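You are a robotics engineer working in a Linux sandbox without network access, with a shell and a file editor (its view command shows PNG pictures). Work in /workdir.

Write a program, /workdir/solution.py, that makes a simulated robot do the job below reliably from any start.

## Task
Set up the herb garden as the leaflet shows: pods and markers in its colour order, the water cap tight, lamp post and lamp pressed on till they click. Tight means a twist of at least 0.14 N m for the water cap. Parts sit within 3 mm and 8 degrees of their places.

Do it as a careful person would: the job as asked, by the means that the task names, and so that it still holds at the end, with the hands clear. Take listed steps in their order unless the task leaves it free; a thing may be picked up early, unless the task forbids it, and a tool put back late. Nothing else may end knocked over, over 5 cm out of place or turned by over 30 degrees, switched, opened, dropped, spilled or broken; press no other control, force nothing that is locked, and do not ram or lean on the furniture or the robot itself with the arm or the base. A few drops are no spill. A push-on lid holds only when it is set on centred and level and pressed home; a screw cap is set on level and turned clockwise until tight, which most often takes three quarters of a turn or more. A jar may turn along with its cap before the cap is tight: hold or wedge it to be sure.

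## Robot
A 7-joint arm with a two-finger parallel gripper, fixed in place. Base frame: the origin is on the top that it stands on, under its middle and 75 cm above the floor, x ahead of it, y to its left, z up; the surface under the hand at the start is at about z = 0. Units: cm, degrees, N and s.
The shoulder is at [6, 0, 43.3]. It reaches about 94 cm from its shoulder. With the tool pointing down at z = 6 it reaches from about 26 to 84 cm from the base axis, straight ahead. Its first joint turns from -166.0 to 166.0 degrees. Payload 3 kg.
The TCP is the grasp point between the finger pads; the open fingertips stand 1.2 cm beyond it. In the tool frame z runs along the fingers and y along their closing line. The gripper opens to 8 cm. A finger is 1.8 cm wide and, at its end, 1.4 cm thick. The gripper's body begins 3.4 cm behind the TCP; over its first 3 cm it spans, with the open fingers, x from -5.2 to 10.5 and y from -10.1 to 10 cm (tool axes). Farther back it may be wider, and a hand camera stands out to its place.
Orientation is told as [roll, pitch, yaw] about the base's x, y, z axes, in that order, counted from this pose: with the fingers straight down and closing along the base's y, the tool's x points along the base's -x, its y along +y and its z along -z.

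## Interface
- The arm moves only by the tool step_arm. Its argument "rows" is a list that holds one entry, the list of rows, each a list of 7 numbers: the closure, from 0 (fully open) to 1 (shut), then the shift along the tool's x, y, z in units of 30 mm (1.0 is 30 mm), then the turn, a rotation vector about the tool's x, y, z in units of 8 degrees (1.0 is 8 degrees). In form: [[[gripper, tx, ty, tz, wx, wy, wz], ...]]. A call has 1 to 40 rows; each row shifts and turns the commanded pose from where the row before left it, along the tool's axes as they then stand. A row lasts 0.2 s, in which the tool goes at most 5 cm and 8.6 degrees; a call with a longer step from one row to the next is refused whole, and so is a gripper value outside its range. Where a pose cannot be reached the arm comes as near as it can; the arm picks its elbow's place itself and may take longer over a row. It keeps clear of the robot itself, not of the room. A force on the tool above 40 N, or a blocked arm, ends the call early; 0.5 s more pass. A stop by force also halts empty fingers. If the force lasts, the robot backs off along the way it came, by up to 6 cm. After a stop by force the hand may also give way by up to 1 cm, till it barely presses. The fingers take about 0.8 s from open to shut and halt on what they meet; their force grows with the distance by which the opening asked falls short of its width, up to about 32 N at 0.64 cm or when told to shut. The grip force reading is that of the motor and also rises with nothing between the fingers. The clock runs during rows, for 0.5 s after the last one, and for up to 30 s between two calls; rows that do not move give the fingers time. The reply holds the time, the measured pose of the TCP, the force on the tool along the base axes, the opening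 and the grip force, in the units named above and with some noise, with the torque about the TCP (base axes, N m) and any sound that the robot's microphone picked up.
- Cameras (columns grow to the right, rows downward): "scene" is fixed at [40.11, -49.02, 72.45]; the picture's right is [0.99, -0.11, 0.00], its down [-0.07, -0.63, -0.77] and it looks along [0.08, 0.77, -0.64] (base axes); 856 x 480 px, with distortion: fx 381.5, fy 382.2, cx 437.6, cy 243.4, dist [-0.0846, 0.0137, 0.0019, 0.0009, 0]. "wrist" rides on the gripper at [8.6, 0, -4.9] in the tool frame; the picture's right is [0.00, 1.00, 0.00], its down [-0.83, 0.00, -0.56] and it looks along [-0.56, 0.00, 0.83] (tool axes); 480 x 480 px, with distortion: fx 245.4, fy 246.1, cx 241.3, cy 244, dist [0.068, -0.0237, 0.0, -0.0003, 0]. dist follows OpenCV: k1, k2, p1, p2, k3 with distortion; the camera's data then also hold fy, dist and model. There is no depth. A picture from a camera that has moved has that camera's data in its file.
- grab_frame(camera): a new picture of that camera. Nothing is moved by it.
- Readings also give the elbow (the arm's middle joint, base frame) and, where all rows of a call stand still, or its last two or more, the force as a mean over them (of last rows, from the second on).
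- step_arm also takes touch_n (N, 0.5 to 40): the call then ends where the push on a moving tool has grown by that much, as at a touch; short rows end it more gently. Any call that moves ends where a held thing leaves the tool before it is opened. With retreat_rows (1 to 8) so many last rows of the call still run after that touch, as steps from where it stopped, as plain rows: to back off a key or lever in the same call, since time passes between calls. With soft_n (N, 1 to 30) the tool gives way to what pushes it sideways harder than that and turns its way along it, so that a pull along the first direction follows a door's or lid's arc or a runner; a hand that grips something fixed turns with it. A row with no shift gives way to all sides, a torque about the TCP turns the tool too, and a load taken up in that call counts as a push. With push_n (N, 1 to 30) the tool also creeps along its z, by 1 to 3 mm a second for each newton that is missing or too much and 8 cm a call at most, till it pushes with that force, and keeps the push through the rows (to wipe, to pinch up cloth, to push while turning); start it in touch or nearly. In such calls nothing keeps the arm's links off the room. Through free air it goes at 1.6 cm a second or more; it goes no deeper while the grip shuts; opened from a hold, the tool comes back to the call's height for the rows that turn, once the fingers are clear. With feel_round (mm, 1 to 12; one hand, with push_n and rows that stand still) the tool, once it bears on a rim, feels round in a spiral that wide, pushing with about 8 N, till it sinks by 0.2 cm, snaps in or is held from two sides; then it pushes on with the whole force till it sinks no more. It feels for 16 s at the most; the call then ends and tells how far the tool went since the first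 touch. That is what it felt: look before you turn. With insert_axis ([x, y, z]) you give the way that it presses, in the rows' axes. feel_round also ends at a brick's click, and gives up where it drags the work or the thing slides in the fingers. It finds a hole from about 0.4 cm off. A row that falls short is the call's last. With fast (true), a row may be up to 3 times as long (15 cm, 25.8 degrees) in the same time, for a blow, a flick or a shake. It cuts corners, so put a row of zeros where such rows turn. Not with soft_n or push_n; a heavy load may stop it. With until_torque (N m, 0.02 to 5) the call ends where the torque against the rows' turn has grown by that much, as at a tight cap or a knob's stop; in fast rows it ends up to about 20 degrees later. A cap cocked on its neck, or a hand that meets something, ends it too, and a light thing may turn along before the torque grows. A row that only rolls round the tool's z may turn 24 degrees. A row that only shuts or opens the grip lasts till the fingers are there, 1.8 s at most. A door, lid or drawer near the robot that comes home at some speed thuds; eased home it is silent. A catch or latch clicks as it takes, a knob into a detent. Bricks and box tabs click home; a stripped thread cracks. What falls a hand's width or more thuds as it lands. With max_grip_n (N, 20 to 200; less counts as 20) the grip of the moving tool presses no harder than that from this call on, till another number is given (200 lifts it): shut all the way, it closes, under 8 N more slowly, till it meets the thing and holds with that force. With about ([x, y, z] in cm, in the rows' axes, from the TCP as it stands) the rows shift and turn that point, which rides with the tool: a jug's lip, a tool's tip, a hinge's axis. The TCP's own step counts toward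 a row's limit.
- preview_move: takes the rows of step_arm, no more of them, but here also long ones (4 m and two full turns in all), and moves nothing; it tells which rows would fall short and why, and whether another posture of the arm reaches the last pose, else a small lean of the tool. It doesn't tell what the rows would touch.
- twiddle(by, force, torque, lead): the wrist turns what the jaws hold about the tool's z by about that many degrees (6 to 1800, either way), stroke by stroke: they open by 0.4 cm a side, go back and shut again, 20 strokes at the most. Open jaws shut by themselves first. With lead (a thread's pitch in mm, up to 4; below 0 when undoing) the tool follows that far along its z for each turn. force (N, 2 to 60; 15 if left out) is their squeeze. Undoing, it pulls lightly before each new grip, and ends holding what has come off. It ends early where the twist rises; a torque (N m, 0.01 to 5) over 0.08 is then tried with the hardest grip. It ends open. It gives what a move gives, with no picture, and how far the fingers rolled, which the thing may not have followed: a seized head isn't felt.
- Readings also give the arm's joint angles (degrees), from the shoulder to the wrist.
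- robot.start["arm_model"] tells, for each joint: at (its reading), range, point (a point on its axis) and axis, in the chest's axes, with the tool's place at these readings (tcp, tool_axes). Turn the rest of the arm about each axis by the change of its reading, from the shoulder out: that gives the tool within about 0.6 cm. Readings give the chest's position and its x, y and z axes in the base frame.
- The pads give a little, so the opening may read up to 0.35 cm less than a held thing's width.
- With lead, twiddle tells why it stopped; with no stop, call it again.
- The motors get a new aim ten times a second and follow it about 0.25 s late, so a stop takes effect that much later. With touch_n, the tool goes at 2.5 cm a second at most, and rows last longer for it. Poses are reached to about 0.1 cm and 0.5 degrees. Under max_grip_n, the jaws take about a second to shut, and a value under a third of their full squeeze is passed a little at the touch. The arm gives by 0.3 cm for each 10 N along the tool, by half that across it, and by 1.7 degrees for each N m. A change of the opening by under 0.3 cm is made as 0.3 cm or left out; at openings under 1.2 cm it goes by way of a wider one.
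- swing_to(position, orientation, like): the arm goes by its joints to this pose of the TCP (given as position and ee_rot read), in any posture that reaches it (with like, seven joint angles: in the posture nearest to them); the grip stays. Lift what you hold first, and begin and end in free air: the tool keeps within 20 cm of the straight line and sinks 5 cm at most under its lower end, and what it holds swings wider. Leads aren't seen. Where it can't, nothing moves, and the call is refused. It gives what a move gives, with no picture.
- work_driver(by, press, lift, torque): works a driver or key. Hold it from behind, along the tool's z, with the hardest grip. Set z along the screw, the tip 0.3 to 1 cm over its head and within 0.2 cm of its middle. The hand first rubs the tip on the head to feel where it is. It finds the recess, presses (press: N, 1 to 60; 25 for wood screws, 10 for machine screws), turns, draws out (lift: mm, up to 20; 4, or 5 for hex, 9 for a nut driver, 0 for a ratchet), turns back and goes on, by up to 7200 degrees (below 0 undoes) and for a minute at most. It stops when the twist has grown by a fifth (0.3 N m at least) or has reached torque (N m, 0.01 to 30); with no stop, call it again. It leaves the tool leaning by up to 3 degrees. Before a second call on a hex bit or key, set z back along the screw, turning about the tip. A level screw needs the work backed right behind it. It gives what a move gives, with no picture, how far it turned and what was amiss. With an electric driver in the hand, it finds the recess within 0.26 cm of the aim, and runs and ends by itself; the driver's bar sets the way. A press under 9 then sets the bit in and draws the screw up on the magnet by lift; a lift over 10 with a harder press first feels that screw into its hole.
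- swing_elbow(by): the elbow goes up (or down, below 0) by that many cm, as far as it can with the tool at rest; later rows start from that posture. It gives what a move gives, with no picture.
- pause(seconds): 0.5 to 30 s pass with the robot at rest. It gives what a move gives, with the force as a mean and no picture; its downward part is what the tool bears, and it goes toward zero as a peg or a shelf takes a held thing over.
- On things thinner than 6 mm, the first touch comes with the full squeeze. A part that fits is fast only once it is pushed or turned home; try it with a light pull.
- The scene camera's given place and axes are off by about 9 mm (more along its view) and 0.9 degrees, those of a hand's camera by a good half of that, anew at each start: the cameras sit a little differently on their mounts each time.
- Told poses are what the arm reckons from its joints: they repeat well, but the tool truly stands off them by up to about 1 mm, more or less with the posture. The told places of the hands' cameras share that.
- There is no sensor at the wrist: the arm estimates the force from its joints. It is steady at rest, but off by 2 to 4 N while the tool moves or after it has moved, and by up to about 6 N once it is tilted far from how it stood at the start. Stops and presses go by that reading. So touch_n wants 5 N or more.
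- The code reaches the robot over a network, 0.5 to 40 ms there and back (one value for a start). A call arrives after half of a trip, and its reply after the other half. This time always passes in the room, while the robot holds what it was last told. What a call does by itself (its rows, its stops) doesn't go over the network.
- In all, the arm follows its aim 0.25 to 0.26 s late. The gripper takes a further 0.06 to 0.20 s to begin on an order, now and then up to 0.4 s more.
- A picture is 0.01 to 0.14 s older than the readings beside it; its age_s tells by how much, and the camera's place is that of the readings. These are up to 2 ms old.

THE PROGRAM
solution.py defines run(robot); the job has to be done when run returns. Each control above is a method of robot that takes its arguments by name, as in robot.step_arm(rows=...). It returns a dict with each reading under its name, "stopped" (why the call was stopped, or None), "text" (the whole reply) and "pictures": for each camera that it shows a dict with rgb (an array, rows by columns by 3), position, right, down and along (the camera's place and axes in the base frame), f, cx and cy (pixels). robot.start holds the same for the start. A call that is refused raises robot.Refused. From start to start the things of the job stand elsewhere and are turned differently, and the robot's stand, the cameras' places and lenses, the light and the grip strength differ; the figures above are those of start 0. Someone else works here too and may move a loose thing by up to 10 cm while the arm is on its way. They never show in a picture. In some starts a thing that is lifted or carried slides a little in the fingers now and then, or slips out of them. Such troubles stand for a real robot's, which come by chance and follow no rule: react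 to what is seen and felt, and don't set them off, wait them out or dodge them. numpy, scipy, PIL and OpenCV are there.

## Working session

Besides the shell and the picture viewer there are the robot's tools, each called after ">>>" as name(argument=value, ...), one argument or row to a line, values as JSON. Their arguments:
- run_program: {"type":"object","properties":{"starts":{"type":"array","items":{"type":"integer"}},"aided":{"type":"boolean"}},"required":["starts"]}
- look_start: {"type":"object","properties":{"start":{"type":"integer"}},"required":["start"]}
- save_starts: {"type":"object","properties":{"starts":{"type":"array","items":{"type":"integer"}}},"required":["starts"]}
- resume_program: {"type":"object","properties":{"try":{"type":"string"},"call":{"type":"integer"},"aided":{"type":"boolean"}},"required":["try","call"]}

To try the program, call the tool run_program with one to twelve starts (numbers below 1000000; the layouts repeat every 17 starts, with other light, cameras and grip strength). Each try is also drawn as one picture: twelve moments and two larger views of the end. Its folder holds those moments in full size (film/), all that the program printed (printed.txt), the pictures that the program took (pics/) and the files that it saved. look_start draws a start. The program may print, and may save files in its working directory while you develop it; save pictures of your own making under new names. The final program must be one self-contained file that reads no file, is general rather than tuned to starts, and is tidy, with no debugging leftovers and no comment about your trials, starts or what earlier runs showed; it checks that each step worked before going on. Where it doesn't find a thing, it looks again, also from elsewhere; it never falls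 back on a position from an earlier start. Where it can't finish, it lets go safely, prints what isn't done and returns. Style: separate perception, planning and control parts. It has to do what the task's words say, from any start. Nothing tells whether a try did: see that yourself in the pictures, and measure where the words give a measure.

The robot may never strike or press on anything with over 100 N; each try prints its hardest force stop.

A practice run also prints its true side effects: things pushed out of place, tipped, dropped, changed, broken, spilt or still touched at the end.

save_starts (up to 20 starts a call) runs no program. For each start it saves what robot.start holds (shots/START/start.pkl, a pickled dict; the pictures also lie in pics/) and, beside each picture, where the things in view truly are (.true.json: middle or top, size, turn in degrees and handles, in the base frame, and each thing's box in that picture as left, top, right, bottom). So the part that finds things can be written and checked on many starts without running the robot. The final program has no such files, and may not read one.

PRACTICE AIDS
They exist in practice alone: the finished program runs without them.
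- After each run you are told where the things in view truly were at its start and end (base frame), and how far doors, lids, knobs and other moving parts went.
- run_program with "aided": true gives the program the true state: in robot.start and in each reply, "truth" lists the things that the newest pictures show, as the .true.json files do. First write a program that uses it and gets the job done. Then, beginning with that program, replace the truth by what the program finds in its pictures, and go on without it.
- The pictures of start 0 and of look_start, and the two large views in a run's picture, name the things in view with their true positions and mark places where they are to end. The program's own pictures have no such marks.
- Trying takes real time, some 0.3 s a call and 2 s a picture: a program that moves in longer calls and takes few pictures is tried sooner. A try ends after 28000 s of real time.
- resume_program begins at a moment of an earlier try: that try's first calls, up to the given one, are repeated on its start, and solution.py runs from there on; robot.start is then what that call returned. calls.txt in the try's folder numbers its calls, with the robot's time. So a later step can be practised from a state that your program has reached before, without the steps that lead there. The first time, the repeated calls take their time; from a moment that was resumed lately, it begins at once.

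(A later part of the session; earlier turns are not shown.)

```bash
cd /workdir; for s in 20 59; do echo "#### $s"; awk '/== .*float gauge/{exit} f||/^  ==/{f=1; print}' runs/024_start$s/out.txt | grep -v -e option -e "pic " -e track -e near -e refused -e missing | sed 's/^ *//; s/stopped in row/row/; s/the tool went since the first touch/went/' | cut -c1-140 | head -70; done
```

```text
#### 20
== 19 s (real 127) yellow marker [ 18.03 -10.89   3.4 ] seat score -4.9 width 3.60
access p=[ 18.03 -10.89   6.2 ] yaw -180 pitch -5 roll 0 leg [0.  0.  5.5] [ -22.   15.  -26.  164. -154.   -7.  -73.]
access p=[31.28 15.98 11.95] yaw -180 pitch -5 roll 0 leg [0.  0.  5.3] [  51.   18.  -25.  140. -160.  -30.    8.]
locate yellow marker [ 0.06 -0.01  0.  ] [ 0.    0.   -0.05] 0.91 35 / 0.91 35
locate yellow marker [-0.01 -0.03  0.  ] [ 0.    0.   -0.06] 0.95 85 / 0.94 50
67.2 [ 18.12 -11.26   6.02] F [0.0, 0.7, 1.7] gap 4.6 ['row 10: TOUCH']
dipped 0.34 -0.18 of -0.43 [0.  0.7 1.7]
nudged -0.20 -0.02 [0.1 9.1 4.3]
wedged -0.27 -0.45 [ 0.4  8.6 -0.2] ((0.78), (0.45))
gripped 3.52 [ 0.3 11.3  1.5]
held: staying 0.48 slid 0.55 foot [-0.11  0.04  0.24] turn [ 0.37 -2.14 -0.18]
90.5 [31.2  15.99 13.43] F [1.5, 1.2, 0.4] gap 3.51 ['row 10: TOUCH']
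lowered 1.42 of 1.65
96.8 [31.42 15.87 11.88] F [1.1, 0.3, 1.8] gap 3.51 ['went: [0.21, -0.11, -1.52]', 'row 3: it sank and bears again, or is held from two side
felt -0.13 off [ 0.2  -0.06 -0.13]
seated yellow marker [ 0.05 -0.04  0.01] 0.88 21
== 102 s (real 284) green marker [18.05 -5.87  3.4 ] station score -3.8 width 3.60
access p=[18.05 -5.87  5.99] yaw 5 pitch 51 roll 0 leg [ 2.2 -1.1  4.9] [-94.  49.  62. 158. -60.  82.  32.]
access p=[33.84  1.04 13.04] yaw -30 pitch 51 roll 0 leg [0.  0.  5.4] [ 29.  14. -36. 145.  24.  75.   2.]
locate green marker [-0.08 -0.05  0.  ] [ 0.    0.   -0.21] 0.88 29 / 0.88 29
locate green marker [0.01 0.05 0.  ] [ 0.    0.   -0.86] 0.60 67 / 0.37 38
138.9 [17.92 -6.29  5.84] F [-0.1, 4.9, 1.5] gap 4.61 ['row 10: TOUCH']
dipped 0.24 -0.38 of -0.64 [-0.1  4.9  1.5]
nudged -0.27 -0.19 [-0.3 15.3  8.7]
wedged -0.25 -0.44 [-1.  16.5  8.7] ((0.77), (0.84))
gripped 3.52 [-2.7 15.6  9.1]
held: staying 0.33 slid 0.58 foot [ 0.9  -0.52  0.12] turn [ -0.14 -14.33   0.08]
held: staying 0.67 slid 0.68 foot [-0.    0.02 -0.99] turn [-0.14 -0.51  0.07]
159.3 [33.85  0.66 14.63] F [2.2, -0.4, 3.2] gap 3.52 ['row 9: TOUCH']
lowered 1.47 of 1.65
165.1 [33.8   0.34 13.17] F [2.1, 0.5, 4.4] gap 3.52 ['went: [-0.05, -0.28, -1.42]', 'row 3: it sank and bears again, or is held from two si
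felt 0.02 off [-0.1  -0.28  0.02]
== 170 s (real 397) green marker [33.81  0.87 10.45] seat score -1.1 width 3.60
access p=[33.81  1.29 12.41] yaw -90 pitch -5 roll 0 leg [0.  0.  5.4] [-12.  12.  25. 147. 156. -25. -55.]
access p=[30.8  30.16 11.11] yaw 0 pitch -5 roll 0 leg [0.  0.  5.3] [  41.   24.   17.  127.  156.  -28. -103.]
locate green marker [-0.01  0.11  0.  ] [ 0.    0.   -4.38] 0.90 27 / 0.90 27
locate green marker [ 0.03 -0.01 -0.  ] [ 0.   0.  -0.3] 0.94 69 / 0.91 42
gripped 3.53 [ 1.4  0.4 -0.8]
held: staying 0.81 slid 0.82 foot [-0.12 -0.01  0.18] turn [ 0.03 -5.44  0.09]
201.2 [30.96 30.19 11.19] F [0.8, 1.4, -0.2] gap 3.53 ['row 20: TOUCH']
lowered 0.04 of 1.65
seated green marker [-0.01 -0.03  0.03] 0.90 27
== 206 s (real 475) red marker [18.01  4.15  3.4 ] station score -5.5 width 3.60
access p=[18.42  4.11  6.2 ] yaw -5 pitch 50 roll 0 leg [2.3 0.8 4.9] [-95.  81.  64. 157. -66.  93.  62.]
access p=[34.16  0.66 13.25] yaw -30 pitch 50 roll 0 leg [0.  0.  5.4] [ 30.  14. -38. 145.  24.  75.   2.]
locate red marker [-0.01 -0.17  0.  ] [0.  0.  0.1] 0.89 28 / 0.89 28
locate red marker [ 0.01 -0.03  0.  ] [ 0.    0.   -0.06] 0.94 65 / 0.90 37
244.9 [18.34  4.36  6.2 ] F [-1.3, 4.0, 3.2] gap 4.64 ['row 10: TOUCH']
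dipped 0.27 -0.24 of -0.66 [-1.3  4.   3.2]
nudged -0.37 -0.11 [-1.1 -3.6  6.9]
247.8 [18.39  4.71  6.38] F [-1.2, 0.6, 2.9] gap 4.67 ['row 6: TOUCH']
wedged -0.21 -0.34 [-1.2  0.6  2.9] ((0.81), (3.29))
248 s: the finger did not get in between the markers
== 252 s (real 552) red marker [18.01  3.95  3.4 ] station score -14.6 width 3.60
access p=[18.22  3.93  6.2 ] yaw -5 pitch 51 roll 0 leg [2.3 0.8 4.9] [-95.  82.  63. 157. -66.  95.  62.]
access p=[33.98  0.77 13.25] yaw -30 pitch 51 roll 0 leg [0.  0.  5.4] [ 29.  14. -36. 145.  24.  76.   2.]
locate red marker [0.04 0.06 0.  ] [0.   0.   0.45] 0.88 28 / 0.88 28
locate red marker [-0.01 -0.    0.  ] [ 0.    0.   -0.44] 0.93 66 / 0.91 38
282.4 [18.24  4.43  6.06] F [-0.5, 4.6, 2.5] gap 4.64 ['row 10: TOUCH']
dipped 0.25 -0.31 of -0.59 [-0.5  4.6  2.5]
nudged -0.28 -0.18 [-0.7 -4.4  7.5]
wedged -0.26 -0.47 [-0.2 -3.3  7.1] ((0.76), (0.44))
gripped 3.53 [-1.8 -6.4  9.1]
held: staying 0.49 slid 0.53 foot [ 0.03 -0.02 -0.01] turn [ 0.23 -0.49 -0.13]
301.1 [33.82  1.01 13.41] F [1.8, 1.7, 2.8] gap 3.53 ['row 20: TOUCH']
lowered 0.04 of 1.65
== 306 s (real 644) red marker [33.8   0.94 10.45] seat score -0.4 width 3.60
access p=[33.8   0.94 12.62] yaw -30 pitch -10 roll 0 leg [0.  0.  5.4] [   5.    5.   12.  155.  148.  -16. -103.]
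access p=[31.24 23.04 11.32] yaw 0 pitch -10 roll 0 leg [0.  0.  5.4] [ 47.  16.   7. 141. 149. -20. -97.]
locate red marker [-0.52  0.15  0.  ] [0.   0.   2.86] 0.71 30 / 0.71 30
#### 59
== 18 s (real 158) red marker [18.03  9.11  3.4 ] station score -2.5 width 3.60
access p=[18.45  9.15  5.78] yaw 5 pitch 40 roll 0 leg [2.  1.5 4.9] [-83.  83.  65. 160. -74.  89.  68.]
access p=[34.16  5.81 12.83] yaw -30 pitch 40 roll 0 leg [0.  0.  5.4] [-44.   6.  44. 153.  18.  59.  17.]
locate red marker [ 0.05 -0.03  0.  ] [ 0.    0.   -0.76] 0.88 30 / 0.88 30
locate red marker [-0.02 -0.02  0.  ] [ 0.    0.   -0.32] 0.83 70 / 0.74 40
65.1 [18.53  9.5   5.95] F [2.6, 0.8, -0.8] gap 4.61 ['row 10: TOUCH']
dipped 0.26 -0.29 of -0.89 [ 2.6  0.8 -0.8]
nudged -0.27 -0.19 [ 3.6 -7.2 -0.7]
wedged -0.25 -0.78 [ 3.3 -6.2  1. ] ((0.75), (0.39))
gripped 3.53 [ 2.4 -7.3 -2.3]
held: staying 0.39 slid 0.56 foot [ 0.21 -0.13 -1.1 ] turn [-0.19 -1.76  0.23]
82.0 [34.19  5.79 14.1 ] F [1.2, 1.7, -0.4] gap 3.53 ['row 11: TOUCH']
lowered 1.27 of 1.65
85.3 [34.19  5.8  12.77] F [2.9, 2.4, 0.5] gap 3.53 ['went: [-0.02, -0.01, -1.29]', 'row 3: it sank and bears again, or is held from two sid
felt -0.06 off [ 0.07  0.06 -0.06]
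== 90 s (real 265) red marker [33.83  5.93 10.45] seat score -0.5 width 3.60
access p=[33.83  5.93 12.62] yaw -30 pitch -10 roll 0 leg [0.  0.  5.4] [ 17.   7.  11. 153. 147. -18. -91.]
access p=[31.32 28.03 11.32] yaw 0 pitch -10 roll 0 leg [0.  0.  5.4] [ 52.  20.   7. 133. 152. -24. -97.]
locate red marker [-0.16 -0.02  0.  ] [ 0.    0.   -4.75] 0.72 28 / 0.72 28
locate red marker [-0.16  0.11  0.  ] [ 0.    0.   -8.79] 0.76 69 / 0.76 43
102 s: the red marker stands otherwise than thought
== 105 s (real 288) red marker [33.51  6.02 10.45] seat score -1.2 width 3.60
access p=[33.81  5.73 12.62] yaw -43 pitch -20 roll 0 leg [0.  0.  5.4] [ 83.  13. -44. 156. 137. -16. -55.]
access p=[31.74 28.03 11.32] yaw 0 pitch -20 roll 0 leg [0.  0.  5.4] [ 89.  22. -25. 138. 147. -17. -82.]
locate red marker [-0.13  0.13  0.  ] [0.   0.   8.22] 0.66 34 / 0.66 34
111 s: the red marker stands otherwise than thought
== 111 s (real 301) red marker [33.38  6.14 10.45] seat score -1.3 width 3.60
access p=[33.21  6.26 12.62] yaw 145 pitch 15 roll 0 leg [0.  0.  5.4] [ 75.   9. -41. 155. 147. -15. 101.]
access p=[31.11 28.03 11.32] yaw -180 pitch 15 roll 0 leg [0.  0.  5.4] [ 72.  20. -11. 136. 151. -20.  89.]
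locate red marker [ 0.33 -0.26  0.  ] [0.   0.   0.28] 0.88 23 / 0.88 23
locate red marker [0.   0.02 0.  ] [ 0.    0.   -0.04] 0.94 59 / 0.91 36
gripped 3.49 [ 0.7 -0.5  0.3]
held: staying 0.90 slid 0.90 foot [-0.09 -0.01  0.05] turn [-0.   -1.1  -0.12]
151.4 [31.13 28.16 11.29] F [2.4, 1.4, 1.1] gap 3.49 ['row 20: TOUCH']
lowered -0.04 of 1.65
seated red marker [-0.01 -0.01  0.02] 0.88 23
== 156 s (real 405) purple marker [18.04  4.14  3.4 ] station score -3.9 width 3.60
access p=[18.66  4.2   5.99] yaw 5 pitch 50 roll 0 leg [2.3 0.8 4.9] [-85.  74.  64. 156. -63.  90.  56.]
access p=[34.37  5.69 13.04] yaw -30 pitch 50 roll 0 leg [0.  0.  5.4] [ 37.  14. -37. 146.  30.  74.   5.]
locate purple marker [ 0.04 -0.1   0.  ] [0.   0.   1.66] 0.89 25 / 0.89 25
locate purple marker [-0.02  0.01  0.  ] [0.   0.   0.17] 0.93 67 / 0.90 42
dipped 0.27 -0.44 of -0.64 [ 2.4 -0.9 -2.8]
nudged -0.28 -0.39 [ 3.  -7.7  0.5]
wedged -0.49 -0.58 [ 3.9 -1.6 -3.9] ((0.97), (0.47))
213 s: the purple marker was missed: the fingers closed to 0.0 cm on the purple marker
found purple marker [18.    3.98  3.4 ] axis [0. 0. 1.] yaw -1 1.5 True
== 236 s (real 535) purple marker [18.    3.98  3.4 ] station score -5.1 width 3.60
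access p=[18.83  4.03  5.78] yaw 4 pitch 49 roll 0 leg [2.3 0.7 4.9] [-86.  73.  64. 157. -64.  89.  56.]
access p=[34.46  5.61 12.83] yaw -30 pitch 49 roll 0 leg [0.  0.  5.4] [ 37.  14. -38. 146.  30.  73.   5.]
locate purple marker [0.01 0.06 0.  ] [ 0.    0.   -0.82] 0.89 25 / 0.89 25
locate purple marker [0.   0.01 0.  ] [0.   0.   0.01] 0.94 68 / 0.91 43
280.6 [18.8   4.51  5.76] F [2.3, 0.8, -2.5] gap 4.61 ['row 10: TOUCH']
dipped 0.21 -0.19 of -0.59 [ 2.3  0.8 -2.5]
nudged -0.36 -0.11 [ 4.9 -6.3 -0.6]
wedged -0.41 -0.59 [ 3.5 -2.6 -2.9] ((0.91), (0.19))
285.2 [19.22  4.95  5.98] F [2.8, 10.0, -1.1] gap 1.26 ['stops so far: 1, the hardest at 40 N', 'row 2: the force on the tool passed its lim
287.0 [19.23  4.92  5.99] F [2.6, -1.5, -5.1] gap 4.64 ['stops so far: 1, the hardest at 40 N']
287 s: the purple marker was missed: the fingers closed to 1.3 cm on the purple marker
289.1 [19.12  3.92  7.95] F [1.5, 1.0, -4.3] gap 4.64 ['stops so far: 1, the hardest at 40 N']
291.1 [21.46  4.66 12.89] F [1.7, -1.1, -5.0] gap 4.64 ['stops so far: 1, the hardest at 40 N']
292.0 [27.44  7.26 15.04] F [2.9, -1.5, -4.4] gap 4.64 ['stops so far: 1, the hardest at 40 N']
293.4 [27.43  7.24 15.02] F [3.0, -1.5, -4.2] gap 7.99 ['stops so far: 1, the hardest at 40 N']
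298.1 [16.28 15.47 19.99] F [2.5, -2.8, -4.0] gap 7.99 ['stops so far: 1, the hardest at 40 N']
306.0 [22.79 -4.69 15.06] F [1.7, 1.7, -0.9] gap 7.99 ['stops so far: 1, the hardest at 40 N']
found purple marker [17.94  4.08  3.4 ] axis [0. 0. 1.] yaw 1 1.5 True
== 306 s (real 656) purple marker [17.94  4.08  3.4 ] station score -4.4 width 3.60
access p=[18.56  4.14  5.99] yaw 6 pitch 50 roll 0 leg [2.3 0.8 4.9] [-85.  74.  64. 156. -63.  91.  56.]
access p=[34.26  5.66 13.04] yaw -30 pitch 50 roll 0 leg [0.  0.  5.4] [ 37.  14. -37. 146.  30.  74.   5.]
337.0 [22.79 -4.68 15.05] F [1.7, 1.8, -0.8] gap 4.61 ['stops so far: 1, the hardest at 40 N']
339.2 [20.89  4.91 13.02] F [2.9, -0.8, -2.7] gap 4.61 ['stops so far: 1, the hardest at 40 N']
```

```bash
cd /workdir && F='grep -v -e option -e track -e near -e missing -e found'; awk '/== .*float gauge/{f=1} f' runs/024_start20/out.txt | $F | grep -v "pic " | sed 's/^ *//; s/stopped in row/row/; s/the tool went since the first touch/went/' | cut -c1-150 | head -40; echo; awk '/^  ==/{f=1} f; /^102 s/{exit}' runs/024_start56/out.txt | $F | cut -c1-150; grep -A12 -E "^[0-9]+ .*preview" runs/024_start56/calls.txt | head -12; awk '/== 3[0-9][0-9] s.*red marker/{f=1} f; /^371 s/{exit}' runs/024_start19/out.txt | $F | sed 's/^ *//; s/stopped in row/row/; s/the tool went since the first touch/went/' | cut -c1-150
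```

```text
== 457 s (real 898) float gauge [ 22.53 -17.84   6.2 ] seat score 0.1 width 1.20
access p=[ 22.53 -17.84  10.8 ] yaw -60 pitch -5 roll 0 leg [0.  0.  4.6] [ -71.    7.   34.  158.  155.  -13. -133.]
access p=[40.26  0.87 11.16] yaw -20 pitch -5 roll 0 leg [0. 0. 2.] [ -23.   16.   32.  139.  155.  -26. -130.]
locate float gauge [-0.02 -0.16  0.  ] [0. 0. 0.] 0.71 33 / 0.71 33
locate float gauge [ 0.04 -0.06  0.  ] [0. 0. 0.] 0.78 83 / 0.77 50
gripped 1.11 [ 0.3  1.  -0.5]
held: staying 0.84 slid 0.96 foot [-0.01 -0.04 -0.02] turn [-0.06 -1.26 -0.  ]
501.7 [40.23  0.89 11.24] F [1.2, 0.6, 0.1] gap 1.11 ['row 4: TOUCH']
lowered 0.13 of 7.24
seated float gauge [-0.  0. -0.] 0.52 14
== 510 s (real 981) water cap [17.48 11.19  2.1 ] seat score -4.3 width 3.60
access p=[17.87 11.12  3.25] yaw -10 pitch 25 roll 0 leg [1.8 1.7 5. ] [-22.  50.  55. 152. 123. -29. -85.]
access p=[33.63  0.45 11.7 ] yaw -110 pitch 25 roll 0 leg [0.  0.  5.6] [-88.  36.  77. 152. 149. -19. -55.]
locate water cap [ 0.07 -0.19  0.  ] [0. 0. 0.] 0.89 26 / 0.89 26
locate water cap [-0. -0.  0.] [0. 0. 0.] 0.89 26 / 0.00 0
gripped 3.46 [0.5 2.9 0.6]
held: staying 0.51 slid 0.94 foot [0.05 0.14 0.32] turn [0.03 2.28 0.01]
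541.5 [33.71  0.51 11.68] F [1.8, 0.0, 0.6] gap 3.46 ['row 13: TOUCH']
lowered 0.28 of 0.50
seated water cap [-0.05 -0.04  0.  ] 0.84 24
access p=[33.76  0.8  11.65] yaw 40 pitch -0 roll 0 leg [0.  0.  5.6] [  38.   15.  -44.  148. -153.  -23.  110.]
locate water cap [0.06 0.07 0.  ] [0. 0. 0.] 0.77 24 / 0.77 24
locate water cap [ 0.   -0.02  0.  ] [0. 0. 0.] 0.77 60 / 0.72 36
607.2 [34.29  0.95 11.36] F [0.5, 1.4, -1.4] gap 5.38 ['fingers rolled: 540.0', 'strokes: 4']
635.6 [34.04  0.94 10.86] F [0.5, 1.0, -1.0] gap 5.37 ['fingers rolled: 342.0', 'strokes: 4', 'stopped: the twist at the wrist rose to the torque aske
turned 882.0
648.7 [34.07  0.89 15.65] F [0.4, 0.5, -1.8] gap 5.37 ['out of reach, approached as far as the arm can: row 3 (row 3: joint 4 at its end (1 is at the 
seated water cap [-0.46 -0.38 -0.17] 0.86 31
== 649 s (real 1266) lamp post [17.45 19.68  9.6 ] seat score -0.6 width 1.50
access p=[17.46 20.11 13.5 ] yaw 89 pitch 50 roll 0 leg [0.  0.  4.6] [ 35.   6.  35. 154. -18.  71.  -4.]
access p=[40.85 19.77 18.2 ] yaw 90 pitch 50 roll 0 leg [0.  0.  4.1] [  8.  16.  37. 132. -41.  82. -19.]
locate lamp post [-0.08 -0.15  0.  ] [0.   0.   1.21] 0.72 74 / 0.72 74
locate lamp post [ 0.01 -0.02  0.  ] [ 0.    0.   -0.11] 0.72 183 / 0.71 110
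gripped 1.47 [ 1.2  1.7 -1.9]
held: staying 0.64 slid 0.72 foot [-0.06  0.02  0.6 ] turn [-0.19 -1.03 -0.01]
680.4 [40.91 19.8  18.25] F [0.5, 1.5, -1.0] gap 1.46 ['row 27: TOUCH']
lowered 0.03 of 2.90
seated lamp post [-0.01  0.04 -0.01] 0.58 72
Not done: lamp post, lamp
end 686 s, real 1337 s

  == 22 s (real 130) red marker [18.12  9.13  3.4 ] seat score -6.2 width 3.60
     access p=[18.12  9.13  6.2 ] yaw -179 pitch -0 roll 0 leg [2.  1.5 4.9] [  28.   14.   -4.  164. -152.   -2.   -4.]
     access p=[31.42 28.12 11.95] yaw 180 pitch -0 roll 0 leg [ 0.  -2.8  4.6] [  66.   24.  -26.  131. -159.  -29.   23.]
62 s: no way to [18.1  9.1  6.2]
  == 62 s (real 192) yellow marker [18.1  -5.88  3.4 ] station score -13.4 width 3.60
     access p=[18.93 -5.96  6.2 ] yaw 175 pitch -5 roll 0 leg [ 2.2 -1.   4.9] [-20.  16.   9. 162. 153.  -7.  20.]
     access p=[33.09  5.8  13.25] yaw 15 pitch -5 roll 0 leg [0.  0.  5.3] [ -38.    9.   58.  152.  156.  -20. -154.]
102 s: no way to [18.9 -6.   6.2]
27 62.2 s preview_move
28 96.3 s swing_to
29 100.8 s swing_to
30 101.9 s swing_to
31 102.0 s preview_move
32 135.7 s swing_to
33 138.5 s swing_to
34 140.2 s swing_to
35 140.2 s preview_move
36 140.2 s grab_frame
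37 143.2 s step_arm
38 144.2 s step_arm
```

```bash
cd /workdir && wc -l src/* && cat build.sh
```

```text
    14 src/00_head.py
   206 src/10_geometry.py
   138 src/20_robot_model.py
   248 src/30_kit.py
   491 src/40_perception.py
   525 src/50_planning.py
   303 src/60_control.py
   422 src/70_job.py
  2347 total
#!/bin/bash
# build.sh [dev script]: solution.py from src (plus the development helpers)
cd /workdir
if [ -z "$1" ]; then cat src/[0-9]*.py | grep -v '#dev$' > solution.py; else cat src/[0-9]*.py dev_world.py dev_run.py "$@" > solution.py; fi
python3 -m py_compile solution.py && wc -l solution.py
```

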